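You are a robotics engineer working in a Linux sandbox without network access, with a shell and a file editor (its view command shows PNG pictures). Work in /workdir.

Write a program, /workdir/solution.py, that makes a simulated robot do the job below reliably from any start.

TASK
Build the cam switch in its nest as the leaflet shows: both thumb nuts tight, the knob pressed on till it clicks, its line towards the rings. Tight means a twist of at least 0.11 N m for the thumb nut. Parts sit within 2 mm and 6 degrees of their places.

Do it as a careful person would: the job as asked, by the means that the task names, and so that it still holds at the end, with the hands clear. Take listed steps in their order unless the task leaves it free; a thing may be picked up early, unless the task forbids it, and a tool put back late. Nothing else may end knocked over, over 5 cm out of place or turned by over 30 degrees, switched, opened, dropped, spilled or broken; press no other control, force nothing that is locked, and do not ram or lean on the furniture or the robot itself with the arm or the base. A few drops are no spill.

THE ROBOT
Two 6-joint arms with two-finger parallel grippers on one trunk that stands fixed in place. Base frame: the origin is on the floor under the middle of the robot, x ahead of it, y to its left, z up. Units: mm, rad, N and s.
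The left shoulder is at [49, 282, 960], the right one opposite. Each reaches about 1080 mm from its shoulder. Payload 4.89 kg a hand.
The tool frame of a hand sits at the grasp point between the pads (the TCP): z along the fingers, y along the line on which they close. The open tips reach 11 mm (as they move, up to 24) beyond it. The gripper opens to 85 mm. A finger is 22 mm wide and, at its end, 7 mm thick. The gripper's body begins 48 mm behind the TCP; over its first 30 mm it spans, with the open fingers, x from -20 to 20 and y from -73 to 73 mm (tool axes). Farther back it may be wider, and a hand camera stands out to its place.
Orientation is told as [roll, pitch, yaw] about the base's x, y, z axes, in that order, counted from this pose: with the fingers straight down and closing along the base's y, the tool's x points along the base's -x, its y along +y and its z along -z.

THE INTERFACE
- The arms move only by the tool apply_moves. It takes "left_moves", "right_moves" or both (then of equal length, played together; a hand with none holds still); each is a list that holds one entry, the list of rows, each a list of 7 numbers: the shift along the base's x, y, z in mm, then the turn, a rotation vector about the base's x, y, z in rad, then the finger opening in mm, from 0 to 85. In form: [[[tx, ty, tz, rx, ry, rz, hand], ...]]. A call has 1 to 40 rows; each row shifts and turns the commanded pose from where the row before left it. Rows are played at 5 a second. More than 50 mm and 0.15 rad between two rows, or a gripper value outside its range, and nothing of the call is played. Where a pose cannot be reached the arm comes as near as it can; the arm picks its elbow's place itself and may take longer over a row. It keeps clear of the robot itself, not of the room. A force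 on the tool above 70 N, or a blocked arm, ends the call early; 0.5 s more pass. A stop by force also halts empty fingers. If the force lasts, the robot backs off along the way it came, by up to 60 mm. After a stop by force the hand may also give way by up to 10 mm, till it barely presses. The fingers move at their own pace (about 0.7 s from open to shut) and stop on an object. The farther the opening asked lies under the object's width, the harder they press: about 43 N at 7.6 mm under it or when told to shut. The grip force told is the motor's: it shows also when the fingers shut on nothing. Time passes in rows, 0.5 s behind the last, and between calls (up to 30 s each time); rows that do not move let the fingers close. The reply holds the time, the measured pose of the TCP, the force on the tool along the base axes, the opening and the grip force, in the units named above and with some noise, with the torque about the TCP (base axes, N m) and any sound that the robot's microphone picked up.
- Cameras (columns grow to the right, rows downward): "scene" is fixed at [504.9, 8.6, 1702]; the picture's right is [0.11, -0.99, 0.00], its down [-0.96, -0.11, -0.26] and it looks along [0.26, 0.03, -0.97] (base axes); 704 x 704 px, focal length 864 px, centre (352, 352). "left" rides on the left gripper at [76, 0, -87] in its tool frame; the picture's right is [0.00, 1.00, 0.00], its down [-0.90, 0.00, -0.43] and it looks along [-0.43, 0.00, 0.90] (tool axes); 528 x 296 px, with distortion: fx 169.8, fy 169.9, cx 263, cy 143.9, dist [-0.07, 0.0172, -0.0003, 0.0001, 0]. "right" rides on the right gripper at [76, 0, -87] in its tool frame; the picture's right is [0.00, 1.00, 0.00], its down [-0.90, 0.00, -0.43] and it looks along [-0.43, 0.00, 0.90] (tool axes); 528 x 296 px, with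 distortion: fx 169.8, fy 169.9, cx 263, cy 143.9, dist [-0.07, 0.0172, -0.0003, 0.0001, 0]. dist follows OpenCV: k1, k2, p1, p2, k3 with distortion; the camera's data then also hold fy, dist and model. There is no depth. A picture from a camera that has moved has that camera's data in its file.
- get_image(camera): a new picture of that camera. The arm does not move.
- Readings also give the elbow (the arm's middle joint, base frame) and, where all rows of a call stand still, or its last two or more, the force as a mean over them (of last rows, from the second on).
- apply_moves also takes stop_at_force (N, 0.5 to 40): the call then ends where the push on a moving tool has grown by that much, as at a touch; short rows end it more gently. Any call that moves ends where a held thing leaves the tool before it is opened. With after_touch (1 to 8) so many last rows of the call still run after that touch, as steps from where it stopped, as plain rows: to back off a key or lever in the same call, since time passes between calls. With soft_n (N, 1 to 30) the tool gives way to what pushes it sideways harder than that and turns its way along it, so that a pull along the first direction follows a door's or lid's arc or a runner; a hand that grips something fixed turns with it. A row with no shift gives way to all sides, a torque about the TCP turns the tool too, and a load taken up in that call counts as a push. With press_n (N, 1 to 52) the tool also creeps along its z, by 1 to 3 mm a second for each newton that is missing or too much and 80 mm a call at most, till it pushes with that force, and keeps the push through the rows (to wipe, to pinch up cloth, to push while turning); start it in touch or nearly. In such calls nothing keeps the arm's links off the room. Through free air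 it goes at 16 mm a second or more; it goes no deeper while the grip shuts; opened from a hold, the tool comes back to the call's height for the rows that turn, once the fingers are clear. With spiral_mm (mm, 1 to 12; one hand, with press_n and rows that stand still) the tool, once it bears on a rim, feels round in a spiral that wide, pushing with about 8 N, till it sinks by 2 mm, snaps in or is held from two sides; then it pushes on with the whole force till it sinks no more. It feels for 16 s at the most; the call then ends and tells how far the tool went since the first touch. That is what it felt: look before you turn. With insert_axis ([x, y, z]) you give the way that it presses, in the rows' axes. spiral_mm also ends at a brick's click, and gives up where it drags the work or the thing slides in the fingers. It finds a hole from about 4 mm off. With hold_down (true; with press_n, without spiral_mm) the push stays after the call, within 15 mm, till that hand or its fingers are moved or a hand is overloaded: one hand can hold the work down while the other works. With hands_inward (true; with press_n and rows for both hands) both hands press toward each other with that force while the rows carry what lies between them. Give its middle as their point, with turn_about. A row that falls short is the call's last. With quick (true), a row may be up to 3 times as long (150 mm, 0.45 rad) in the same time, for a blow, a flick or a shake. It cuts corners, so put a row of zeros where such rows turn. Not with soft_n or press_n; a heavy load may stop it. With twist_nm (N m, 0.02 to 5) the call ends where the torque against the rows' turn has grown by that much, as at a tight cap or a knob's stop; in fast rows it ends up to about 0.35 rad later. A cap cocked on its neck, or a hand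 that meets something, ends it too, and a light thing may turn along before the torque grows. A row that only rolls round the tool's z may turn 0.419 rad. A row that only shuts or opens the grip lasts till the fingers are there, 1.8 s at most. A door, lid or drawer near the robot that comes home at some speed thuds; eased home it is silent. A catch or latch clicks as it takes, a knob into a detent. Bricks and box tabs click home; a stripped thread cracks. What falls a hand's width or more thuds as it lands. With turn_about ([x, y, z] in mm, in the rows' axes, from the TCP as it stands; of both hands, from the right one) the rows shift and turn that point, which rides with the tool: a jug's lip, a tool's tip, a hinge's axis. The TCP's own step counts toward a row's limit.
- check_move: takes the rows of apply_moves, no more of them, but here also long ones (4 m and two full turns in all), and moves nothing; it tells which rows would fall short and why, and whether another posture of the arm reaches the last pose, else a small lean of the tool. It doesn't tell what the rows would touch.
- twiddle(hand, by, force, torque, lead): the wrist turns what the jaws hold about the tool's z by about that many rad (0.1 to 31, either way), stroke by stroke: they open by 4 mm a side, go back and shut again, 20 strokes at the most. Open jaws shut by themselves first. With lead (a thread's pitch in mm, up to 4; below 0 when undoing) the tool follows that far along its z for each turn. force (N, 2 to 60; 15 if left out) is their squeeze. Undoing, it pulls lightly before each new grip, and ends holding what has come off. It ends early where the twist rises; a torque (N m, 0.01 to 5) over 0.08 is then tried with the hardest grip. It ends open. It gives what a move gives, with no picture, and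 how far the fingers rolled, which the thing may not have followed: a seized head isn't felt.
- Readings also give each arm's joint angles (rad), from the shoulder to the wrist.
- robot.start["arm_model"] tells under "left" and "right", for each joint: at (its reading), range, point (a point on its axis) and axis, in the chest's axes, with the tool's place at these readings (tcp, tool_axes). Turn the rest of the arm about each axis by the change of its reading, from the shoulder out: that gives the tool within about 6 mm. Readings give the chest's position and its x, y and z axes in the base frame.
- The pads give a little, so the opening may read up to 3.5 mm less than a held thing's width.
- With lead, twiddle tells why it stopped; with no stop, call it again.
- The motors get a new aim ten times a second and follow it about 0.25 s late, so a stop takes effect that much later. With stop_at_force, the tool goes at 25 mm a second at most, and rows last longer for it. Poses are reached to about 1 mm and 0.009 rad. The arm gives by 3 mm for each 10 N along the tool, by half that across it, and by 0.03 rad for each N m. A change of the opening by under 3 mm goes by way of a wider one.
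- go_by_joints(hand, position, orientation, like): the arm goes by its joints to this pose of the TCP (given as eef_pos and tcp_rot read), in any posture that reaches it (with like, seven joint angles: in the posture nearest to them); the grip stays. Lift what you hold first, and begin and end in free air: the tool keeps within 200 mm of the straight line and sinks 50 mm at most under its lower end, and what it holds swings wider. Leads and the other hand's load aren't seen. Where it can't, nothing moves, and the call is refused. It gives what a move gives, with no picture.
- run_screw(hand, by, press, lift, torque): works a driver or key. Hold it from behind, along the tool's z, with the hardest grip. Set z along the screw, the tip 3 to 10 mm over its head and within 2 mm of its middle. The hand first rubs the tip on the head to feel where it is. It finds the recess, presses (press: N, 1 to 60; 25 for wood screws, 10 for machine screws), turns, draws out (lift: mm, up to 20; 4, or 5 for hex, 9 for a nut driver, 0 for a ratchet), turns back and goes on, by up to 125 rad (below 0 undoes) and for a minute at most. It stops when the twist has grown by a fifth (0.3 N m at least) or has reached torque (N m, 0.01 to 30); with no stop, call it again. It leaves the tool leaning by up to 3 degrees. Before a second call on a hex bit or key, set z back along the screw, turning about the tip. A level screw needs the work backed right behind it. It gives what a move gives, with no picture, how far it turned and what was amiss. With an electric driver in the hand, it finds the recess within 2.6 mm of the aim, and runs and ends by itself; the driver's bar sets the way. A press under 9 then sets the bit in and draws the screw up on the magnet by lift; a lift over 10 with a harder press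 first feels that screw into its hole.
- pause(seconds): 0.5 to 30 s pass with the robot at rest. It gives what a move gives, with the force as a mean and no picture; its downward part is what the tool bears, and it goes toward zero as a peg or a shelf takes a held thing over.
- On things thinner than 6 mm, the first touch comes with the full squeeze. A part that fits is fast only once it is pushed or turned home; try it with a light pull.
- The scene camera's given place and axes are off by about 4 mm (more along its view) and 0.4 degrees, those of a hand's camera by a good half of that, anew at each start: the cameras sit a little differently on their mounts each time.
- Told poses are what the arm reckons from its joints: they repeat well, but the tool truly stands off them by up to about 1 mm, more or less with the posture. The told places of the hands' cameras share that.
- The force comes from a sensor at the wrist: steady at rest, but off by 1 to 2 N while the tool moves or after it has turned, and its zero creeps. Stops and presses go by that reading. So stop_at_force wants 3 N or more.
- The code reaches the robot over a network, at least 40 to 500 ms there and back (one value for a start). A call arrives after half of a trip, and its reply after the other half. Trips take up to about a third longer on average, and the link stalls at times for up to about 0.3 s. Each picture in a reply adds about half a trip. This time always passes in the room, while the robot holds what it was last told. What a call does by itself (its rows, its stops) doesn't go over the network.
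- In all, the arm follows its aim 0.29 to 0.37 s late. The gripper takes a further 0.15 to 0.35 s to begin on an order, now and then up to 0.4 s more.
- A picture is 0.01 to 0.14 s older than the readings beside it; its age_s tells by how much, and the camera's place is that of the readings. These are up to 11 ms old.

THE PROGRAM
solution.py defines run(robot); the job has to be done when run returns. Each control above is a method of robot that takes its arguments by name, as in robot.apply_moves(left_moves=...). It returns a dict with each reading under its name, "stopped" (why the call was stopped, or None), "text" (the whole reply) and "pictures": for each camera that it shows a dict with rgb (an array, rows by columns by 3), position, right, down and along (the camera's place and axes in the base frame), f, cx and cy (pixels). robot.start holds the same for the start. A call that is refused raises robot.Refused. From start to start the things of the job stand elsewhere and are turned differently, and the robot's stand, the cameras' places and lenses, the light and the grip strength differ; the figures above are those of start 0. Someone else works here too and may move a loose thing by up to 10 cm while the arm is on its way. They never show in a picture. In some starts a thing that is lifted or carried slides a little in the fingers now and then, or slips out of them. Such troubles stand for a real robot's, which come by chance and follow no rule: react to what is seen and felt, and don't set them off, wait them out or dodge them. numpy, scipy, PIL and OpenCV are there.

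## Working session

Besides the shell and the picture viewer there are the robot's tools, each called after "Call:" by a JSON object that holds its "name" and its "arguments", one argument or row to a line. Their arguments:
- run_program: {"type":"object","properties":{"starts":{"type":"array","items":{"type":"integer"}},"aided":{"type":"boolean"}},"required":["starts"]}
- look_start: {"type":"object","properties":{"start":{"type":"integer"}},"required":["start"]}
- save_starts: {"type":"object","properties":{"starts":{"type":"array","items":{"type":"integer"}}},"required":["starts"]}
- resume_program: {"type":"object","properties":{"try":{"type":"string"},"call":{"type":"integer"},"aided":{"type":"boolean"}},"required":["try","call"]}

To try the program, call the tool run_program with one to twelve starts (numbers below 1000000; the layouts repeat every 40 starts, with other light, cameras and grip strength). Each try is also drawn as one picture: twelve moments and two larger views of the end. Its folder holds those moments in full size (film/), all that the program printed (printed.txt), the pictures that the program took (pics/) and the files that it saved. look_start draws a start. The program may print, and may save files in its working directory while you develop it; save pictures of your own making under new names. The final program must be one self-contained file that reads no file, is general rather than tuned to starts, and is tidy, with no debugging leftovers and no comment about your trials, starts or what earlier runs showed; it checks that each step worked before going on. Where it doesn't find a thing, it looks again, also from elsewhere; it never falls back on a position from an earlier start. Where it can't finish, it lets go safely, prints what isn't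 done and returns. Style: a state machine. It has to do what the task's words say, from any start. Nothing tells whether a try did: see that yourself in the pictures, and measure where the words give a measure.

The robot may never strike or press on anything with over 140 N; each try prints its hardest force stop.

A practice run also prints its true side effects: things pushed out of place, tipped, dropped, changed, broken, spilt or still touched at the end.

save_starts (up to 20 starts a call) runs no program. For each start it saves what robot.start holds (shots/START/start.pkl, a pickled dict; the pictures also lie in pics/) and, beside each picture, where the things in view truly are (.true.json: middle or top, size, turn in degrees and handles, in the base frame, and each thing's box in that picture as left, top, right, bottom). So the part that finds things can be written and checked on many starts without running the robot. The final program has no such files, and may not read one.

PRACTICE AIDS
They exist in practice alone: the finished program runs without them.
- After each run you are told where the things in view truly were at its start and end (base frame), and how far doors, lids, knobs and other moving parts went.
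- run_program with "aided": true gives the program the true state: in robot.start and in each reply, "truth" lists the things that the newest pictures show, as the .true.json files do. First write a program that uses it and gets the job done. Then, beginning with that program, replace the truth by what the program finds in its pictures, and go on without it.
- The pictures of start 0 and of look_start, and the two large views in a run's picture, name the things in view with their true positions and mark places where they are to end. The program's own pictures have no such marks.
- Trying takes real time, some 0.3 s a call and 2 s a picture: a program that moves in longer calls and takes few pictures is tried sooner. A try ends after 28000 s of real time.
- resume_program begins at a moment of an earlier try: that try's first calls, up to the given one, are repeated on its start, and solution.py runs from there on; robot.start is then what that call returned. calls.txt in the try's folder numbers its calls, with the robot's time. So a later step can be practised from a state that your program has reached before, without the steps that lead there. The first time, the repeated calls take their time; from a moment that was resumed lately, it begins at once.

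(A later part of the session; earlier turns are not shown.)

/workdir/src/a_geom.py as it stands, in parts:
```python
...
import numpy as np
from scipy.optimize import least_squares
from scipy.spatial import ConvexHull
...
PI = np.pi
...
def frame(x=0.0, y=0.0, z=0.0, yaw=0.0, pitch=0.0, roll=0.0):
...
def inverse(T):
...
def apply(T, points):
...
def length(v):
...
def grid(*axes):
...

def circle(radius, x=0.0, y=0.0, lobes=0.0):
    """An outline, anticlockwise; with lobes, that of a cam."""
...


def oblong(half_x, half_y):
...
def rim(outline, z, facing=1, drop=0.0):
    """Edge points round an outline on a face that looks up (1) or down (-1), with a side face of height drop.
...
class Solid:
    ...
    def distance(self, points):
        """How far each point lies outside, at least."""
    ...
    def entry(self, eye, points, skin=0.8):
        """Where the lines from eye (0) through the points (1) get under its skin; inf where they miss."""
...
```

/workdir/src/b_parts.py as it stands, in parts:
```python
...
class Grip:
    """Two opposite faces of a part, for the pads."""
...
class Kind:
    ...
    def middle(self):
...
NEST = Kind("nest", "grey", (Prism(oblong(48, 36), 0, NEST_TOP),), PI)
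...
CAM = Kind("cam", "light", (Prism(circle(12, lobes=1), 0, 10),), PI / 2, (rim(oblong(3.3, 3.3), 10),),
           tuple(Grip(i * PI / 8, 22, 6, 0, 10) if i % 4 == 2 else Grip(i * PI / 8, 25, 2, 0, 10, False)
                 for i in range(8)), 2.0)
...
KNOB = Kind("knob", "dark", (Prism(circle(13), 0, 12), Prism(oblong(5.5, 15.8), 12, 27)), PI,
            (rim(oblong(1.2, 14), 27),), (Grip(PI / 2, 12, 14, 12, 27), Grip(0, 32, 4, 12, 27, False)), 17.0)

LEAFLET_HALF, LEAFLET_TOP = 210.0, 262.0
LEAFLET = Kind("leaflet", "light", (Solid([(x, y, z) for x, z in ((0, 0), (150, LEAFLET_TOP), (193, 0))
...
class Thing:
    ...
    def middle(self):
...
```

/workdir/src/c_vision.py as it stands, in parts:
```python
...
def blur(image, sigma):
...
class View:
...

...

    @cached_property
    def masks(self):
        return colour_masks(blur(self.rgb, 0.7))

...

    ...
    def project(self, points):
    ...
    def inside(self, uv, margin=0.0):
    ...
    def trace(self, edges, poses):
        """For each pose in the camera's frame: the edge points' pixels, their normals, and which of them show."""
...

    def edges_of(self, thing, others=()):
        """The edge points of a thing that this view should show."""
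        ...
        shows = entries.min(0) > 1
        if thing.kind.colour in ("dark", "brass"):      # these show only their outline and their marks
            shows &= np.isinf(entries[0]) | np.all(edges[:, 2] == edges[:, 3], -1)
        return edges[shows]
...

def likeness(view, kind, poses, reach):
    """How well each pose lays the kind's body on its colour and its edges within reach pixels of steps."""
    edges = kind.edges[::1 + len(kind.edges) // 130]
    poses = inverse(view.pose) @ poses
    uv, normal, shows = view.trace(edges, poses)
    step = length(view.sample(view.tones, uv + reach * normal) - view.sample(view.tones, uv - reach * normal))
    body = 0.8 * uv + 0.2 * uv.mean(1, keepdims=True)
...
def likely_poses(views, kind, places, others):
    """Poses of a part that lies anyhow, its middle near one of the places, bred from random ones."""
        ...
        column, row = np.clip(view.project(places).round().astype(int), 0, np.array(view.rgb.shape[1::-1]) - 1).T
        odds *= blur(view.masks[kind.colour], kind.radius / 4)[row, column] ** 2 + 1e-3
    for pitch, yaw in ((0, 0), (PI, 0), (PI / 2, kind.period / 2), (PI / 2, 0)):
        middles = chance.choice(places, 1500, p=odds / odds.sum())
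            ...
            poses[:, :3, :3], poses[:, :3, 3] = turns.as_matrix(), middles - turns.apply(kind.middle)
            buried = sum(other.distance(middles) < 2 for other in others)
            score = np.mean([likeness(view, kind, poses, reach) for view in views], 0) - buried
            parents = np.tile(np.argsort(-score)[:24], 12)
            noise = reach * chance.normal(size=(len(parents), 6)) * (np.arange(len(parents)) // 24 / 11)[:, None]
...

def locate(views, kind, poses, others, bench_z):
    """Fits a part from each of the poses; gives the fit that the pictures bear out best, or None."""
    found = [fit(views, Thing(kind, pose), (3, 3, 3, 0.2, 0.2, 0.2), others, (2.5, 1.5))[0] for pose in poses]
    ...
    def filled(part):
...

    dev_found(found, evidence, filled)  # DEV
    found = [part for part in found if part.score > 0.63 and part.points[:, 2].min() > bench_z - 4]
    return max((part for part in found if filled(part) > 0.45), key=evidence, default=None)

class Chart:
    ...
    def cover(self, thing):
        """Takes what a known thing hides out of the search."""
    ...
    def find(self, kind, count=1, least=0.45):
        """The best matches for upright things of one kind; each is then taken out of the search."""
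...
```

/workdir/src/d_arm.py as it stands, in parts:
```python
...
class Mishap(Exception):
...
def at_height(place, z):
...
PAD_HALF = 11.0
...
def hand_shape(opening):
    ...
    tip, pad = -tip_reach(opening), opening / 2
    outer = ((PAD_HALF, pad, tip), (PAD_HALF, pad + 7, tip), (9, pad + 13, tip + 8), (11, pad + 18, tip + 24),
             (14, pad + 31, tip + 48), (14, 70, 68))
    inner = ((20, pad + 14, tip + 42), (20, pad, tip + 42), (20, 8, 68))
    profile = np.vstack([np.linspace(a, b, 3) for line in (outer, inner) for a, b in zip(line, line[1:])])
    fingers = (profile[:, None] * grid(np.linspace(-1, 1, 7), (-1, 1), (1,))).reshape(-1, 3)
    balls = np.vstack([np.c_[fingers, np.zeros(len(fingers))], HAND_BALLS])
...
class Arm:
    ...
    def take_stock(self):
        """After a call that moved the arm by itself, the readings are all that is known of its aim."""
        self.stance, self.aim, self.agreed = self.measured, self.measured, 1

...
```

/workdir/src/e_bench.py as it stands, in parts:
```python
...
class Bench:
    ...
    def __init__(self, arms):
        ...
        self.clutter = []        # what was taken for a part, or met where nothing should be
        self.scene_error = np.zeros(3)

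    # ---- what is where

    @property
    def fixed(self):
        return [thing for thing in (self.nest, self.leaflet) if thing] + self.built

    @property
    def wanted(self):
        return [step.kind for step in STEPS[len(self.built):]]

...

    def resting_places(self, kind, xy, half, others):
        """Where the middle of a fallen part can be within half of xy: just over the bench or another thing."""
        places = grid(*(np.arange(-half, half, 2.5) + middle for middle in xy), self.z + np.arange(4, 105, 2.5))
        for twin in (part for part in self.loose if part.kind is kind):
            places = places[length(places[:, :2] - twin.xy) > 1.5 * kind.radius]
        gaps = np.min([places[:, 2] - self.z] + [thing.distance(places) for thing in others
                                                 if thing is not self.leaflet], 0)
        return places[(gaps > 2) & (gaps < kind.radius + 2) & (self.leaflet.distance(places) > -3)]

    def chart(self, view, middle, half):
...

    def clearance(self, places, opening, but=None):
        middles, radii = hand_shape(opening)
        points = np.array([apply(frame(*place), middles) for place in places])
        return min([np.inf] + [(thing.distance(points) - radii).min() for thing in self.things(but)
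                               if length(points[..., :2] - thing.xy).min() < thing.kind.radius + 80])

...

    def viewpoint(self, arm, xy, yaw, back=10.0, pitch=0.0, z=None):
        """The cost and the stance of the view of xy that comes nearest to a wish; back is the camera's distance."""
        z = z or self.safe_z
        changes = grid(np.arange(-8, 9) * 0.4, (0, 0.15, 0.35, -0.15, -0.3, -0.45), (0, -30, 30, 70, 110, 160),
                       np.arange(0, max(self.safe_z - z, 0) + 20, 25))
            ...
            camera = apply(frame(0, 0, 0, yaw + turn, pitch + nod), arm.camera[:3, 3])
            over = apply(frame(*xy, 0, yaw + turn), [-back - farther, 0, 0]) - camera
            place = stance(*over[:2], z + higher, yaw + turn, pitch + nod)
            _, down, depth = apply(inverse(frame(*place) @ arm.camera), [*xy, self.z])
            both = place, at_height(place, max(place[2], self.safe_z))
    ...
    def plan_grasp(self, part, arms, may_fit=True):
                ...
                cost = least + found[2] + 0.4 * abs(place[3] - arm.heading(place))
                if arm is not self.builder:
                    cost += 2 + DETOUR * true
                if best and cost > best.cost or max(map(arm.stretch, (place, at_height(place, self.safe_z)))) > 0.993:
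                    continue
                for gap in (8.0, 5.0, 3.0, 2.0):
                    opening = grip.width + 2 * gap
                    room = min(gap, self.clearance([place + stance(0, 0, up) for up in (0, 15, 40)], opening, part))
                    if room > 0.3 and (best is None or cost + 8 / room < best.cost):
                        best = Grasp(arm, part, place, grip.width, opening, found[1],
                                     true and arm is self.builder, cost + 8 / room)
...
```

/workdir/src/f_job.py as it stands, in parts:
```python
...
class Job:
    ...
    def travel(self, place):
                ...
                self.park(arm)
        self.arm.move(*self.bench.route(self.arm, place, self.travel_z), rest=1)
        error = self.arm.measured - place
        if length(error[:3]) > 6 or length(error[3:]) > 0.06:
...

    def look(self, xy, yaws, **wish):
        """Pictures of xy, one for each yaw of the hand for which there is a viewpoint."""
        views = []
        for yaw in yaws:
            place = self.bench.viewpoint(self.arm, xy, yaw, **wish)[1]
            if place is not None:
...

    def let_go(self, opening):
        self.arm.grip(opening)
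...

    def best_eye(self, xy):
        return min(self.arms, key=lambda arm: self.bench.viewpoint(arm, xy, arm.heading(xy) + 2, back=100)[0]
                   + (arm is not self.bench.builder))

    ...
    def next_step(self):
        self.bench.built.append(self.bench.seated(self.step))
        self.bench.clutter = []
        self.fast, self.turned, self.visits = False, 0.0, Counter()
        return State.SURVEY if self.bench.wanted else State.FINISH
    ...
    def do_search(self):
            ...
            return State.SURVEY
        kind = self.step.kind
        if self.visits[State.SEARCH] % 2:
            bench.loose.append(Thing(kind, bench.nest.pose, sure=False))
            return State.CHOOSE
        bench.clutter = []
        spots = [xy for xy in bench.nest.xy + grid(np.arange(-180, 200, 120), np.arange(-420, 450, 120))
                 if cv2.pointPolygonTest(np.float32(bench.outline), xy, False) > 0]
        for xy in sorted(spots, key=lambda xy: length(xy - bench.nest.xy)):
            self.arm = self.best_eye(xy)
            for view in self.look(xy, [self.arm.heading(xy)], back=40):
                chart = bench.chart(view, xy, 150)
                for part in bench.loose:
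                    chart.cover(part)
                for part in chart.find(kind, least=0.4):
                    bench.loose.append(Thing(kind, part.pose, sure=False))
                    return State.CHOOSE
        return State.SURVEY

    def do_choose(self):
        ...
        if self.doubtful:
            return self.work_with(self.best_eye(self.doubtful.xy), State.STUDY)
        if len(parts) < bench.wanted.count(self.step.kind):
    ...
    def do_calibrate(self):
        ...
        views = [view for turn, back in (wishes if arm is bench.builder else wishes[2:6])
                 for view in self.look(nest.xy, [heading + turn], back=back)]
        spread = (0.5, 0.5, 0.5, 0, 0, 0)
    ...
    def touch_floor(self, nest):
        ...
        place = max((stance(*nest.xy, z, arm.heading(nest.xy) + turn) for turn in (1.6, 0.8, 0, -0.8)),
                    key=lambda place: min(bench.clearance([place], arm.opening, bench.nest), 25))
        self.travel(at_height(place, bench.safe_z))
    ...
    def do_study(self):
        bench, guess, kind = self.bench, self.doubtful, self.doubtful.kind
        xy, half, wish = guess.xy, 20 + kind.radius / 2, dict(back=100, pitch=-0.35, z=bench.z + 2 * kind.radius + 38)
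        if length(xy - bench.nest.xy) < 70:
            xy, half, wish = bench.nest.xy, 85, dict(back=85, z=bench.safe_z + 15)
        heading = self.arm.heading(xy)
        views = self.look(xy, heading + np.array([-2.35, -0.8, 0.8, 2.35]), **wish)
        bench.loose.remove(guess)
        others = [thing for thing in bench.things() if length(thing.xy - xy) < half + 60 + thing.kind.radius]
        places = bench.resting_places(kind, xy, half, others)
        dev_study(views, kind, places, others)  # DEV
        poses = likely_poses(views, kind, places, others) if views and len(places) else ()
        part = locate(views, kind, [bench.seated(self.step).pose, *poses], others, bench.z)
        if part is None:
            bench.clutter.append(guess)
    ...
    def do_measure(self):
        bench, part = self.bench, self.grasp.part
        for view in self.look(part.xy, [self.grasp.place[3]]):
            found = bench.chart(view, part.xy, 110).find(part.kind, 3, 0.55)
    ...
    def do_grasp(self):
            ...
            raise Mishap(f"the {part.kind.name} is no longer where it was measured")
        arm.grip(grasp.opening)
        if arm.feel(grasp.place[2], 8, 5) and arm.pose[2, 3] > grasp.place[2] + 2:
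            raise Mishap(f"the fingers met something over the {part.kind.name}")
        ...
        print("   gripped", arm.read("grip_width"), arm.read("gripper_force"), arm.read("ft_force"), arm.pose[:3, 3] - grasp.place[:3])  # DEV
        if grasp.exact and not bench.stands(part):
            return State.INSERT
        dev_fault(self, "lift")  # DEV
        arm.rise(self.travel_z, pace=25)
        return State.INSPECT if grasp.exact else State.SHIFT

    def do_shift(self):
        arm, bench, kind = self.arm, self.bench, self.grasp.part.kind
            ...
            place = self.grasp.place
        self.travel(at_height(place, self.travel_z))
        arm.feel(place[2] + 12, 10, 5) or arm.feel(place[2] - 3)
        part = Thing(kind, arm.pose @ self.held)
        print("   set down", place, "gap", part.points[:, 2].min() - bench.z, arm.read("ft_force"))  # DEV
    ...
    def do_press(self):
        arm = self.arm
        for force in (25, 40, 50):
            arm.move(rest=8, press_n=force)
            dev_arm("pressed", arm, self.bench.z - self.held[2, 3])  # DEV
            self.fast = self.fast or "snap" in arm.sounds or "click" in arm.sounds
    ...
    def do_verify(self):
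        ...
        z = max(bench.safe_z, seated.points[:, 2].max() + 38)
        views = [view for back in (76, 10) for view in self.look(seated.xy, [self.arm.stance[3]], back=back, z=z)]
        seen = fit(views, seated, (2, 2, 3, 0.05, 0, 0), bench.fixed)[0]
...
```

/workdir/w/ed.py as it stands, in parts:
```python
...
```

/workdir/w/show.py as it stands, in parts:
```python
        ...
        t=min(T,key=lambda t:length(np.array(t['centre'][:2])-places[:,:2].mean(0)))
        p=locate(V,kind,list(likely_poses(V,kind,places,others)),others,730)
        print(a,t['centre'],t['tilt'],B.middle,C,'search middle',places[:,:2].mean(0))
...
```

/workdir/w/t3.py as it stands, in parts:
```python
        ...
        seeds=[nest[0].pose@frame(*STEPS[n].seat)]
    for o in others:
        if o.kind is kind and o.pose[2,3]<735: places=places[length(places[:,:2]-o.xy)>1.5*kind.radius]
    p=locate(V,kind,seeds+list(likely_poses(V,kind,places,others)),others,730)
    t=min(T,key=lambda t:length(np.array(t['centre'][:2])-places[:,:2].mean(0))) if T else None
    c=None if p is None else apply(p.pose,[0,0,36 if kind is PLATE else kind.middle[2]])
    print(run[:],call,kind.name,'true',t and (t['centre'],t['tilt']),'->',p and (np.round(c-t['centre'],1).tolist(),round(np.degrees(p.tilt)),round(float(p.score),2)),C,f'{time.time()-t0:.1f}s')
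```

```bash
cd /workdir && for r in 010_start3 012_start1 012_start13; do c=$(grep -m1 "^PRESS" runs/$r/dev.txt | awk '{print $5}'); python3 w/calls.py $r $c $((c+5)); echo; done; python3 - <<'EOF'
import pickle
L=pickle.load(open('/workdir/runs/012_start6/log.pkl','rb'))
for i in (687,688,689): print(L[i][1]); print([l for l in L[i][2]['text'].split('\n') if not l.startswith(('left','right','chest'))])
EOF
```

```text
233 apply_m l 5 [  0.    0.  -10.5] 0.0 {'stop_at_force': 10} -> [765.7, 89.7, 840.0] F [-2.2, 0.8, 4.8] w 11.9 38.0 
234 apply_m l 9 [0. 0. 0.] 0.0 {'press_n': 35} -> [766.1, 89.5, 839.9] F [-7.7, 3.1, 34.2] w 11.9 38.4 
235 apply_m l 1 [0. 0. 0.] 22.0 {} -> [766.9, 89.5, 840.2] F [0.1, 0.0, -0.5] w 22.0 0.1 
236 apply_m l 2 [ 0.   0.  28.2] 22.0 {} -> [766.1, 90.5, 849.1] F [0.2, 0.5, -0.4] w 22.0 0.0 
237 apply_m l 3 [-11.02   0.16   4.5 ] 85.0 {} -> [754.6, 90.0, 854.0] F [-0.1, -0.1, -0.5] w 85.3 0.0 
238 get_image

756 apply_m r 5 [  0.    0.  -10.5] 0.0 {'stop_at_force': 10} -> [765.2, -10.0, 840.1] F [-0.5, -0.9, 3.9] w 11.8 20.6 
757 apply_m r 9 [0. 0. 0.] 0.0 {'press_n': 25} -> [765.4, -9.8, 839.7] F [-4.3, -3.3, 25.2] w 11.8 21.1 
758 apply_m r 1 [0. 0. 0.] 22.0 {} -> [765.3, -9.9, 839.7] F [0.0, -0.8, -0.2] w 21.8 0.0 
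759 apply_m r 2 [ 0.   0.  29.2] 22.0 {} -> [765.4, -10.2, 855.0] F [0.6, -0.4, -0.5] w 21.8 0.0 
760 apply_m r 4 [-0.62 -0.3   1.45] 85.0 {} -> [764.3, -10.2, 857.0] F [0.7, -0.8, 0.1] w 85.1 0.1 
761 apply_m r 1 [0.  0.  9.4] 85.0 {} -> [764.3, -10.6, 866.1] F [-0.1, -0.6, -0.2] w 85.1 0.1 

718 apply_m l 5 [  0.    0.  -10.5] 0.0 {'stop_at_force': 10} -> [864.8, 89.2, 840.6] F [-0.3, 1.1, 2.8] w 12.0 42.9 
719 apply_m l 9 [0. 0. 0.] 0.0 {'press_n': 25} -> [864.9, 89.1, 840.4] F [-1.8, 1.9, 25.0] w 12.0 42.8 
720 apply_m l 1 [0. 0. 0.] 22.0 {} -> [865.2, 89.1, 841.0] F [-0.4, 0.6, 0.5] w 21.6 0.1 
721 apply_m l 2 [ 0.   0.  28.9] 22.0 {} -> [864.6, 89.0, 854.1] F [-0.9, 0.4, -1.4] w 21.6 0.2 
722 apply_m l 4 [-2.6   0.91  1.9 ] 85.0 {} -> [861.4, 90.3, 856.5] F [0.1, 0.3, -0.1] w 85.3 0.0 
723 apply_m l 1 [ 0.   0.  10.1] 85.0 {} -> [861.7, 90.0, 867.1] F [-0.2, 0.5, -0.9] w 85.3 0.0 

{'right_moves': [[[0.0, 0.0, 0.0, 0.0, 0.0, 0.0, 0.0], [0.0, 0.0, 0.0, 0.0, 0.0, 0.0, 0.0], [0.0, 0.0, 0.0, 0.0, 0.0, 0.0, 0.0], [0.0, 0.0, 0.0, 0.0, 0.0, 0.0, 0.0], [0.0, 0.0, 0.0, 0.0, 0.0, 0.0, 0.0], [0.0, 0.0, 0.0, 0.0, 0.0, 0.0, 0.0], [0.0, 0.0, 0.0, 0.0, 0.0, 0.0, 0.0], [0.0, 0.0, 0.0, 0.0, 0.0, 0.0, 0.0], [0.0, 0.0, 0.0, 0.0, 0.0, 0.0, 0.0]]], 'press_n': 25}
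['time: 1722.6']
{'right_moves': [[[0.0, 0.0, 0.0, 0.0, 0.0, 0.0, 22.0]]]}
['time: 1725.2']
{'right_moves': [[[0.0, 0.0, 14.350000000000023, 0.0, 0.0, 0.0, 22.0], [0.0, 0.0, 14.350000000000023, 0.0, 0.0, 0.0, 22.0]]]}
['time: 1726.7']
```

```bash
cd /workdir && cp -r src src_v2a && python3 - <<'EOF'
exec(open('/workdir/w/ed.py').read())
sub('b_parts.py',
'''            (rim(oblong(1.2, 14), 27),), (Grip(PI / 2, 12, 14, 12, 27), Grip(0, 32, 4, 12, 27, False)), 17.0)''',
'''            (rim(oblong(1.2, 14), 27),),
            (Grip(PI / 2, 12, 14, 12, 27), Grip(0, 32, 4, 12, 27, False),
             *(Grip(i * PI / 12, 26, 2, 0, 12, False) for i in range(4, 9))), 17.0)''',
'''    @cached_property
    def edges(self):''','''    @property
    def dim(self):
        """Whether pictures show no more of it than its outline and its marks."""
        return self.colour in ("dark", "brass")

    @cached_property
    def edges(self):''')
sub('c_vision.py',
'''        if thing.kind.colour in ("dark", "brass"):      # these show only their outline and their marks
''','''        if thing.kind.dim:
''',
'''    def edges_of(self, thing''','''    def sees(self, points, things):
        """Which of the points none of the things hides."""
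        entries = [thing.entry(self.eye, points) > 1 for thing in things]
        return np.all([self.inside(self.project(points)), *entries], 0)

    def edges_of(self, thing''',
'''def likeness(view, kind, poses, reach):
    """How well each pose lays the kind's body on its colour and its edges within reach pixels of steps."""
    edges = kind.edges[::1 + len(kind.edges) // 130]
    poses = inverse(view.pose) @ poses
    uv, normal, shows = view.trace(edges, poses)
''','''def likeness(view, kind, poses, reach):
    """From 0 to 2, how well each pose lays the kind's body on its colour and its edges near steps."""
    uv, normal, shows = view.trace(kind.edges[::1 + len(kind.edges) // 130], inverse(view.pose) @ poses)
''',
'''        odds *= blur(view.masks[kind.colour], kind.radius / 4)[row, column] ** 2 + 1e-3
''','''        coloured = blur(view.masks[kind.colour], kind.radius / 4)[row, column]
        odds *= np.where(view.sees(places, others), coloured ** 2 + 1e-3, 0.3)
''',
'''            buried = sum(other.distance(middles) < 2 for other in others)
            score = np.mean([likeness(view, kind, poses, reach) for view in views], 0) - buried
''','''            buried = sum(other.distance(middles) < (4.5 if other.kind is kind else 2) for other in others)
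            score = np.mean([np.where(view.sees(middles, others), likeness(view, kind, poses, reach), 1.2)
                             for view in views], 0) - buried
''',
'''def locate(views, kind, poses, others, bench_z):
    """Fits a part from each of the poses; gives the fit that the pictures bear out best, or None."""''',
'''def locate(views, kind, poses, others, bench_z, least):
    """Fits a part from each of the poses; of the fits that score over least, gives the best, or None."""''',
'''    dev_found(found, evidence, filled)  # DEV
    found = [part for part in found if part.score > 0.63 and part.points[:, 2].min() > bench_z - 4]
    return max((part for part in found if filled(part) > 0.45), key=evidence, default=None)''',
'''    def possible(part):
        return part.points[:, 2].min() > bench_z - 4 and all(
            other.distance(part.middle) > 3 for other in others if other.kind in (kind, NEST))

    dev_found(found, evidence, filled)  # DEV
    return max((part for part in found if part.score > least and filled(part) > 0.45 and possible(part)),
               key=evidence, default=None)''')
sub('d_arm.py',
'''    outer = ((PAD_HALF, pad, tip), (PAD_HALF, pad + 7, tip), (9, pad + 13, tip + 8), (11, pad + 18, tip + 24),
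             (14, pad + 31, tip + 48), (14, 70, 68))
    inner = ((20, pad + 14, tip + 42), (20, pad, tip + 42), (20, 8, 68))
    profile = np.vstack([np.linspace(a, b, 3) for line in (outer, inner) for a, b in zip(line, line[1:])])
''','''    outer = ((PAD_HALF, pad, tip + 36), (PAD_HALF, pad, tip), (PAD_HALF, pad + 7, tip), (9, pad + 13, tip + 8),
             (11, pad + 18, tip + 24), (14, pad + 31, tip + 48), (14, 70, 68))
    inner = ((20, pad + 14, tip + 42), (20, pad, tip + 42), (20, 0, 68))
    profile = np.vstack([subdivide(outer, 6), subdivide(inner, 6)])
''',
'self.stance, self.aim, self.agreed = self.measured, self.measured, 1','self.stance, self.aim, self.agreed = self.measured, self.measured, 0')
sub('a_geom.py','''def circle(radius''','''def subdivide(line, step):
    """The corners of a line, with points between them that lie at most a step apart."""
    line = np.asarray(line, float)
    return np.vstack([np.linspace(a, b, int(np.ceil(length(b - a) / step)), endpoint=False)
                      for a, b in zip(line, line[1:])] + [line[-1]])


def circle(radius''',
'from scipy.optimize','from scipy.ndimage import maximum_filter1d\nfrom scipy.optimize')
sub('e_bench.py',
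'''        self.scene_error = np.zeros(3)
''','''        self.missed = []         # the stances of grasps that took hold of nothing
        self.scene_error = np.zeros(3)
''',
'''    def resting_places(self, kind, xy, half, others):
        """Where the middle of a fallen part can be within half of xy: just over the bench or another thing."""
        places = grid(*(np.arange(-half, half, 2.5) + middle for middle in xy), self.z + np.arange(4, 105, 2.5))
        for twin in (part for part in self.loose if part.kind is kind):
            places = places[length(places[:, :2] - twin.xy) > 1.5 * kind.radius]
        gaps = np.min([places[:, 2] - self.z] + [thing.distance(places) for thing in others
                                                 if thing is not self.leaflet], 0)
        return places[(gaps > 2) & (gaps < kind.radius + 2) & (self.leaflet.distance(places) > -3)]
''','''    def find_fallen(self, views, step, xy, half, least):
        """Finds a step's part on its seat, or lying anyhow on the bench or on another thing within half of xy."""
        kind = step.kind
        others = [thing for thing in self.things() if length(thing.xy - xy) < half + 60 + thing.kind.radius]
        places = grid(*(np.arange(-half, half, 2.5) + middle for middle in xy), self.z + np.arange(4, 105, 2.5))
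        gaps = np.min([places[:, 2] - self.z] + [thing.distance(places) for thing in others
                                                 if thing is not self.leaflet], 0)
        places = places[(gaps > 2) & (gaps < kind.radius + 2) & (self.leaflet.distance(places) > -3)]
        dev_study(views, kind, places, others)  # DEV
        poses = likely_poses(views, kind, places, others) if views and len(places) else ()
        return locate(views, kind, [self.seated(step).pose, *poses], others, self.z, least)
''',
'''    def clearance(self, places, opening, but=None):
        middles, radii = hand_shape(opening)
        points = np.array([apply(frame(*place), middles) for place in places])
        return min([np.inf] + [(thing.distance(points) - radii).min() for thing in self.things(but)
''','''    def clearance(self, places, opening, things=None):
        middles, radii = hand_shape(opening)
        points = np.array([apply(frame(*place), middles) for place in places])
        return min([np.inf] + [(thing.distance(points) - radii).min() for thing in things or self.things()
''',
'''    def viewpoint(self, arm, xy, yaw, back=10.0, pitch=0.0, z=None):
        """The cost and the stance of the view of xy that comes nearest to a wish; back is the camera's distance."""
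        z = z or self.safe_z
''','''    def skim(self, arm, route, kind, held):
        """Lowers a route to just over what stands on the way, so that a held part has not far to fall."""
        way, heights = subdivide(route, 18), []
        for place in way:
            part = Thing(kind, frame(*place) @ held)
            tops = [thing.points[:, 2].max() for thing in self.things(self.leaflet)
                    if length(thing.xy - part.xy) < thing.kind.radius + length(part.points[:, :2] - part.xy).max() + 6]
            z = place[2] + max([self.z + 12] + tops) + 10 - part.points[:, 2].min()
            while z < place[2] and (arm.stretch(at_height(place, z)) > 1
                                    or self.clearance([at_height(place, z)], arm.load) < 6):
                z += 5
            heights.append(min(z, place[2]))
        way[:, 2] = maximum_filter1d(heights, 3)
        return way

    def viewpoint(self, arm, target, yaw, back=10.0, pitch=0.0, z=None):
        """The cost and the stance of the view of a point nearest to a wish; back is the camera's distance."""
        z = z or self.safe_z
''',
'''            over = apply(frame(*xy, 0, yaw + turn)''','''            over = apply(frame(*target, yaw + turn)''',
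'''arm.camera), [*xy, self.z])''','''arm.camera), target)''',
'''                if arm is not self.builder:
                    cost += 2 + DETOUR * true
                if best and cost > best.cost or max(map(arm.stretch, (place, at_height(place, self.safe_z)))) > 0.993:
                    continue
                for gap in (8.0, 5.0, 3.0, 2.0):
                    opening = grip.width + 2 * gap
                    room = min(gap, self.clearance([place + stance(0, 0, up) for up in (0, 15, 40)], opening, part))
                    if room > 0.3 and (best is None or cost + 8 / room < best.cost):
''','''                cost += sum(DETOUR * (length((place - miss) * [1, 1, 1, 40, 40, 40]) < 15) for miss in self.missed)
                if arm is not self.builder:
                    cost += 2 + DETOUR * true
                if (best and cost + 1 > best.cost or max(map(arm.stretch, (place, at_height(place, self.safe_z)))) > 0.993
                        or self.clearance([place], grip.width + 2, [part]) < 0):
                    continue
                descent = [place + stance(0, 0, up) for up in (0, 8, 20, 40)]
                for gap in (8.0, 5.0, 3.0, 2.0):
                    opening = grip.width + 2 * gap
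                    if best and cost + 8 / gap > best.cost:
                        break
                    room = self.clearance(descent, opening, [part] + self.things(part))
                    if room > 0.3 and (best is None or cost + 8 / room < best.cost):
''')
sub('f_job.py',
'''        self.arm.move(*self.bench.route(self.arm, place, self.travel_z), rest=1)
        error''','''        route = self.bench.route(self.arm, place, self.travel_z)
        if self.held is None:
            self.arm.move(*route, rest=1)
        else:
            self.arm.move(*self.bench.skim(self.arm, route[:-1], self.grasp.part.kind, self.held), place,
                          pace=20, rest=1)
        error''',
'''    def look(self, xy, yaws, **wish):
        """Pictures of xy, one for each yaw of the hand for which there is a viewpoint."""
        views = []
        for yaw in yaws:
            place = self.bench.viewpoint(self.arm, xy, yaw, **wish)[1]''','''    def look(self, target, yaws, **wish):
        """Pictures of a point, one for each yaw of the hand for which there is a viewpoint."""
        views = []
        for yaw in yaws:
            place = self.bench.viewpoint(self.arm, target, yaw, **wish)[1]''',
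'''    def let_go(self''','''    def look_round(self, target, **wish):
        return self.look(target, self.arm.heading(target) + np.linspace(-2.6, 2.6, 6), **wish)

    def let_go(self''',
'''    def best_eye(self, xy):
        return min(self.arms, key=lambda arm: self.bench.viewpoint(arm, xy, arm.heading(xy) + 2, back=100)[0]
''','''    def best_eye(self, target):
        return min(self.arms, key=lambda arm: self.bench.viewpoint(arm, target, arm.heading(target) + 2, back=100)[0]
''',
'        self.bench.clutter = []\n        self.fast','        self.bench.clutter, self.bench.missed = [], []\n        self.fast',
'''        kind = self.step.kind
        if self.visits[State.SEARCH] % 2:
            bench.loose.append(Thing(kind, bench.nest.pose, sure=False))
            return State.CHOOSE
        bench.clutter = []
        spots = [xy for xy in bench.nest.xy + grid(np.arange(-180, 200, 120), np.arange(-420, 450, 120))
                 if cv2.pointPolygonTest(np.float32(bench.outline), xy, False) > 0]
        for xy in sorted(spots, key=lambda xy: length(xy - bench.nest.xy)):
            self.arm = self.best_eye(xy)
            for view in self.look(xy, [self.arm.heading(xy)], back=40):
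                chart = bench.chart(view, xy, 150)
                for part in bench.loose:
                    chart.cover(part)
                for part in chart.find(kind, least=0.4):
                    bench.loose.append(Thing(kind, part.pose, sure=False))
                    return State.CHOOSE
        return State.SURVEY
''','''        part = self.search_nest() if self.visits[State.SEARCH] % 2 else self.search_bench()
        if part is None:
            return State.SURVEY
        dev_seen("found", part, part.middle[2], np.degrees(part.tilt))  # DEV
        bench.loose.append(Thing(part.kind, part.pose, sure=False))
        return State.CHOOSE

    def search_nest(self):
        bench = self.bench
        self.arm = bench.builder
        views = self.look_round(bench.nest.middle, back=85, z=bench.safe_z + 15)
        return bench.find_fallen(views, self.step, bench.nest.xy, 85, 0.55)

    def search_bench(self):
        bench = self.bench
        bench.clutter = []
        spots = [spot for spot in bench.nest.middle + grid(np.arange(-180, 200, 120), np.arange(-420, 450, 120), [0])
                 if cv2.pointPolygonTest(np.float32(bench.outline), spot[:2], False) > 0]
        for spot in sorted(spots, key=lambda spot: length(spot - bench.nest.middle)):
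            self.arm = self.best_eye(spot)
            for view in self.look(spot, [self.arm.heading(spot)], back=40):
                chart = bench.chart(view, spot[:2], 150)
                for part in bench.loose:
                    chart.cover(part)
                for part in chart.find(self.step.kind, least=0.4):
                    return part
        return None
''',
'self.best_eye(self.doubtful.xy)','self.best_eye(self.doubtful.middle)',
'self.look(nest.xy, [heading + turn]','self.look(nest.middle, [heading + turn]',
'bench.clearance([place], arm.opening, bench.nest)','bench.clearance([place], arm.opening, bench.things(bench.nest))',
'''        xy, half, wish = guess.xy, 20 + kind.radius / 2, dict(back=100, pitch=-0.35, z=bench.z + 2 * kind.radius + 38)
        if length(xy - bench.nest.xy) < 70:
            xy, half, wish = bench.nest.xy, 85, dict(back=85, z=bench.safe_z + 15)
        heading = self.arm.heading(xy)
        views = self.look(xy, heading + np.array([-2.35, -0.8, 0.8, 2.35]), **wish)
        bench.loose.remove(guess)
        others = [thing for thing in bench.things() if length(thing.xy - xy) < half + 60 + thing.kind.radius]
        places = bench.resting_places(kind, xy, half, others)
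        dev_study(views, kind, places, others)  # DEV
        poses = likely_poses(views, kind, places, others) if views and len(places) else ()
        part = locate(views, kind, [bench.seated(self.step).pose, *poses], others, bench.z)
''','''        z = guess.middle[2] + 2 * kind.radius + 32
        if length(guess.xy - bench.nest.xy) < 70 and bench.built:
            z = bench.safe_z + kind.radius / 2
        views = self.look_round(guess.middle, back=100, pitch=-0.35, z=z)
        bench.loose.remove(guess)
        part = bench.find_fallen(views, self.step, guess.xy, 20 + kind.radius / 2, 0.66 if kind.dim else 0.75)
''',
'self.look(part.xy, [self.grasp.place[3]])','self.look(part.middle, [self.grasp.place[3]])',
'''        arm.grip(grasp.opening)
        if arm.feel(grasp''','''        bench.missed.append(grasp.place)
        arm.grip(grasp.opening)
        if arm.feel(grasp''',
'''        if grasp.exact and not bench.stands(part):
            return State.INSERT
        dev_fault(self, "lift")  # DEV
        arm.rise(self.travel_z, pace=25)
''','''        if grasp.exact and not bench.stands(part):
            return State.INSERT
        if not bench.stands(part) and arm.rise(arm.stance[2] + 12, pace=3, free=False, stop_at_force=12):
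            arm.load = None
            raise Mishap(f"the {part.kind.name} does not come free")
        bench.missed.pop()
''',
'''        self.travel(at_height(place, self.travel_z))
        arm.feel(place[2] + 12, 10, 5) or arm.feel(place[2] - 3)
''','''        self.travel(place + stance(0, 0, 22))
        arm.feel(place[2] + 12, 10, 5) or arm.feel(place[2] - 3)
''',
'''        for force in (25, 40, 50):
            arm.move(rest=8, press_n=force)
''','''        for force in (20, 35):
            arm.feel(arm.stance[2] - force, force)
''',
'self.look(seated.xy, [self.arm.stance[3]]','self.look(seated.pose[:3, 3], [self.arm.stance[3]]')
sub('w/t3.py','others,730)','others,730,0.55 if len(places)>30000 else 0.66 if kind.dim else 0.75)','''    for o in others:
        if o.kind is kind and o.pose[2,3]<735: places=places[length(places[:,:2]-o.xy)>1.5*kind.radius]
''','',"    print(run[:],","    bad=p is None or t is None or length(c-t['centre'])>2.5 or (abs(np.degrees(p.tilt)-t['tilt'])>10 and not(kind is CAM and abs(180-np.degrees(p.tilt)-t['tilt'])<10))\n    if t is None: continue\n    print('BAD' if bad else 'ok',run[3:],'W' if len(places)>30000 else '',")
sub('w/show.py','others,730)','others,730,.6)','+9:','+13:')
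EOF
grep -n "lru_cache\|cached_property$" src/a_geom.py; (python3 w/t3.py 'runs/012_start1*' > w/o1.txt 2>&1 &  python3 w/t3.py 'runs/012_start[02-9]' > w/o2.txt 2>&1; wait); cat w/o1.txt w/o2.txt | grep -v ^ok | cut -c1-210; cat w/o1.txt w/o2.txt | grep -c ^ok
```

```text
12:from functools import cached_property
BAD _start1  605 thumb nut true ([749.0, 9.0, 811.0], 0) -> ([35.7, -78.8, -72.4], 97, 0.7) ['97/0.70/17/0.89', '97/0.70/17/0.89', '83/0.69/17/0.89'] 3.6s
BAD _start1  621 thumb nut true ([749.0, 9.0, 811.0], 0) -> ([36.9, -78.0, -72.3], 79, 0.7) ['79/0.70/22/0.88', '79/0.70/22/0.88', '101/0.70/22/0.88'] 3.6s
BAD _start14 W 44 shaft plate true ([700.0, 81.0, 778.0], 0) -> ([1.8, 2.1, -0.2], 5, 0.92) ['176/0.90/90/0.98', '176/0.90/89/0.98', '176/0.90/89/0.98'] 4.2s
BAD _start14 W 160 cam true ([670.0, 88.0, 741.0], 38) -> ([-3.2, 0.4, 3.0], 111, 0.7) ['111/0.70/37/0.83', '112/0.66/28/0.83', '112/0.66/28/0.83'] 4.0s
BAD _start14 W 622 knob true ([710.0, 27.0, 743.0], 89) -> ([2.3, 30.6, 7.6], 11, 0.8) ['11/0.80/30/0.49', '83/0.62/23/0.76', '171/0.66/9/0.49'] 4.9s
BAD _start14 W 632 knob true ([710.0, 27.0, 743.0], 89) -> ([-1.4, 1.5, 0.9], 114, 0.64) ['114/0.64/34/0.80', '8/0.68/18/0.49', '86/0.57/11/0.74'] 4.4s
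BAD _start14 W 644 knob true ([710.0, 27.0, 743.0], 89) -> ([0.3, 31.2, 9.7], 74, 0.56) ['7/0.66/16/0.46', '74/0.56/6/0.45', '77/0.53/6/0.54'] 4.3s
BAD _start14 W 662 knob true ([707.0, 29.0, 743.0], 92) -> ([6.6, 26.6, 11.4], 52, 0.58) ['52/0.58/12/0.50', '19/0.59/9/0.50', '18/0.57/6/0.52'] 4.4s
BAD _start14 W 672 knob true ([707.0, 29.0, 743.0], 92) -> ([8.8, 24.2, 10.7], 169, 0.58) ['11/0.60/10/0.51', '169/0.58/8/0.47', '5/0.53/3/0.50'] 4.6s
BAD _start14 W 684 knob true ([707.0, 29.0, 743.0], 92) -> ([2.7, 29.1, 6.1], 35, 0.75) ['35/0.75/22/0.50', '149/0.61/9/0.53', '157/0.68/7/0.44'] 4.4s
BAD _start14 W 694 knob true ([707.0, 29.0, 743.0], 92) -> ([3.5, 28.1, 15.6], 79, 0.57) ['4/0.66/15/0.48', '165/0.57/11/0.69', '79/0.57/6/0.46'] 3.9s
BAD _start16 W 347 cam true ([221.0, 510.0, 11.0], 90) -> ([571.2, -482.9, 734.3], 110, 0.56) ['34/0.70/29/0.68', '146/0.67/20/0.68', '146/0.67/20/0.68'] 4.1s
BAD _start16  404 cam true ([221.0, 510.0, 11.0], 90) -> None ['89/0.54/7/0.61', '91/0.53/5/0.60', '91/0.53/5/0.60'] 2.5s
BAD _start16 W 414 cam true ([221.0, 510.0, 11.0], 90) -> None ['45/0.57/11/0.69', '8/0.57/9/0.01', '134/0.56/8/0.69'] 4.0s
BAD _start16  456 cam true ([221.0, 510.0, 11.0], 90) -> None ['109/0.35/-18/0.95', '109/0.35/-18/0.95', '97/0.36/-23/0.93'] 2.9s
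BAD _start16 W 466 cam true ([221.0, 510.0, 11.0], 90) -> None ['34/0.60/15/0.69', '145/0.62/15/0.67', '145/0.62/15/0.67'] 4.3s
BAD _start16  522 cam true ([221.0, 510.0, 11.0], 90) -> None ['165/0.31/-26/0.95', '167/0.31/-28/0.95', '167/0.31/-28/0.95'] 2.7s
BAD _start19  64 shaft plate true ([721.0, 126.0, 766.0], 0) -> ([-1.1, 2.3, -0.1], 3, 0.88) ['3/0.88/107/0.98', '3/0.88/107/0.98', '179/0.82/107/0.98'] 3.0s
BAD _start0  456 thumb nut true ([809.0, 106.0, 737.0], 90) -> ([-1.2, -0.4, 2.4], 88, 0.72) ['160/0.65/21/0.92', '88/0.72/21/0.92', '91/0.72/20/0.92'] 3.3s
BAD _start0  466 thumb nut true ([809.0, 106.0, 737.0], 90) -> None ['27/0.62/12/0.94', '27/0.62/12/0.94', '10/0.65/12/0.94'] 3.1s
BAD _start0 W 725 knob true ([527.0, 295.0, 11.0], 115) -> ([298.1, -293.4, 734.9], 95, 0.64) ['95/0.64/16/0.52', '82/0.58/9/0.37', '82/0.58/9/0.37'] 4.0s
BAD _start0 W 789 knob true ([527.0, 295.0, 11.0], 115) -> None ['33/0.80/13/0.46', '144/0.62/7/0.39', '144/0.62/7/0.39'] 4.0s
BAD _start0 W 849 knob true ([527.0, 295.0, 11.0], 115) -> None ['167/0.71/15/0.42', '2/0.64/12/0.40', '10/0.56/6/0.43'] 4.8s
BAD _start3  144 cam true ([892.0, -1.0, 735.0], 0) -> None ['136/0.45/-7/0.88', '136/0.45/-7/0.88', '44/0.45/-8/0.88'] 2.6s
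BAD _start3 W 220 cam true ([766.0, 90.0, 757.0], 0) -> ([-27.7, 44.7, -9.7], 1, 0.99) ['1/0.99/87/0.86', '1/0.99/87/0.86', '1/0.99/82/0.86'] 3.6s
BAD _start3 W 374 cam true ([766.0, 90.0, 757.0], 0) -> None ['79/0.61/13/0.71', '101/0.61/13/0.72', '101/0.61/13/0.72'] 5.3s
BAD _start3 W 444 cam true ([996.0, -673.0, 5.0], 0) -> ([-210.5, 801.3, 745.4], 162, 0.56) ['103/0.60/12/0.69', '103/0.60/12/0.69', '42/0.57/10/0.63'] 4.4s
BAD _start3 W 514 cam true ([996.0, -673.0, 5.0], 0) -> None ['99/0.63/16/0.71', '99/0.63/16/0.71', '81/0.58/12/0.70'] 4.0s
BAD _start5 W 58 shaft plate true ([869.0, 71.0, 778.0], 0) -> ([1.2, 3.7, -0.6], 6, 0.87) ['175/0.89/86/0.95', '175/0.89/86/0.95', '175/0.89/85/0.95'] 4.6s
BAD _start5  566 thumb nut true ([849.0, 110.0, 811.0], 0) -> ([29.9, -55.0, -59.3], 173, 0.75) ['173/0.75/22/0.81', '7/0.79/18/0.81', '7/0.79/18/0.81'] 3.8s
BAD _start8 W 44 shaft plate true ([834.0, 203.0, 751.0], 96) -> None ['2/0.83/76/0.08', '88/0.27/-67/0.20', '87/0.22/-76/0.36'] 4.2s
BAD _start9 W 44 shaft plate true ([828.0, -39.0, 773.0], 13) -> ([-4.9, 0.6, -1.4], 5, 0.82) ['5/0.82/94/0.99', '5/0.82/93/0.99', '5/0.82/93/0.99'] 3.2s
BAD _start9 W 646 knob true ([1074.0, -85.0, 11.0], 115) -> ([-301.3, -10.5, 736.5], 8, 0.57) ['167/0.76/14/0.45', '167/0.76/14/0.45', '8/0.57/10/0.48'] 3.4s
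189
```

```bash
cd /workdir && python3 - <<'EOF'
import re,collections,numpy as np
D=collections.defaultdict(list)
for l in open('w/o1.txt').readlines()+open('w/o2.txt').readlines():
    if l.startswith('ok'):
        m=re.search(r'\d+ ([a-z ]+) true.*\[\'(\d+)/([\d.]+)/(-?\d+)/([\d.]+)',l); D[m[1]].append([float(x) for x in m.groups()[2:]])
for k,v in D.items(): v=np.sort(v,0); print(k,len(v),'score',v[:4,0],'ev',v[:4,1],'fill',v[:5,2])
EOF
python3 w/show.py 012_start0:448 012_start0:458 012_start1:597 012_start9:36 012_start14:152 | cut -c1-200
```

```text
shaft plate 12 score [0.76 0.81 0.83 0.84] ev [ 97. 114. 121. 121.] fill [0.85 0.86 0.87 0.9  0.93]
blue deck 20 score [0.93 0.93 0.95 0.95] ev [304. 316. 316. 321.] fill [0.88 0.9  0.92 0.98 0.99]
cam 45 score [0.85 0.88 0.91 0.92] ev [83. 89. 90. 96.] fill [0.65 0.67 0.67 0.69 0.71]
red deck 15 score [0.91 0.94 0.95 0.95] ev [264. 301. 310. 329.] fill [0.94 0.99 0.99 1.   1.  ]
dial plate 11 score [0.93 0.95 0.96 0.96] ev [194. 225. 225. 228.] fill [0.61 0.74 0.81 0.84 0.84]
thumb nut 49 score [0.75 0.76 0.78 0.8 ] ev [15. 31. 32. 34.] fill [0.65 0.73 0.75 0.79 0.93]
knob 35 score [0.73 0.74 0.74 0.77] ev [59. 62. 66. 70.] fill [0.85 0.87 0.9  0.9  0.91]
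yellow deck 2 score [0.91 0.93] ev [306. 323.] fill [1. 1.]
012_start0:448 [809.0, 106.0, 737.0] 90 [808.92 107.43 738.95] ['160/0.65/21/0.92', '88/0.72/21/0.92', '91/0.72/20/0.92', '91/0.72/20/0.92'] search middle [814.01  39.05]
012_start0:458 [809.0, 106.0, 737.0] 90 [807.48 107.36 738.09] ['27/0.62/12/0.94', '27/0.62/12/0.94', '10/0.65/12/0.94', '175/0.59/11/0.93'] search middle [814.01  39.05]
012_start1:597 [749.0, 9.0, 811.0] 0 [784.72 -69.82 738.63] ['97/0.70/17/0.89', '97/0.70/17/0.89', '83/0.69/17/0.89', '82/0.68/16/0.89'] search middle [766.48  -9.37]
012_start9:36 [828.0, -39.0, 773.0] 13 [820.61 -38.79 741.67] ['5/0.82/94/0.99', '5/0.82/93/0.99', '5/0.82/93/0.99', '175/0.79/88/0.99'] search middle [762.74 -61.38]
012_start14:152 [670.0, 88.0, 741.0] 38 [666.78  88.38 744.03] ['111/0.70/37/0.83', '112/0.66/28/0.83', '112/0.66/28/0.83', '68/0.67/28/0.83'] search middle [714.02  88.09]
```

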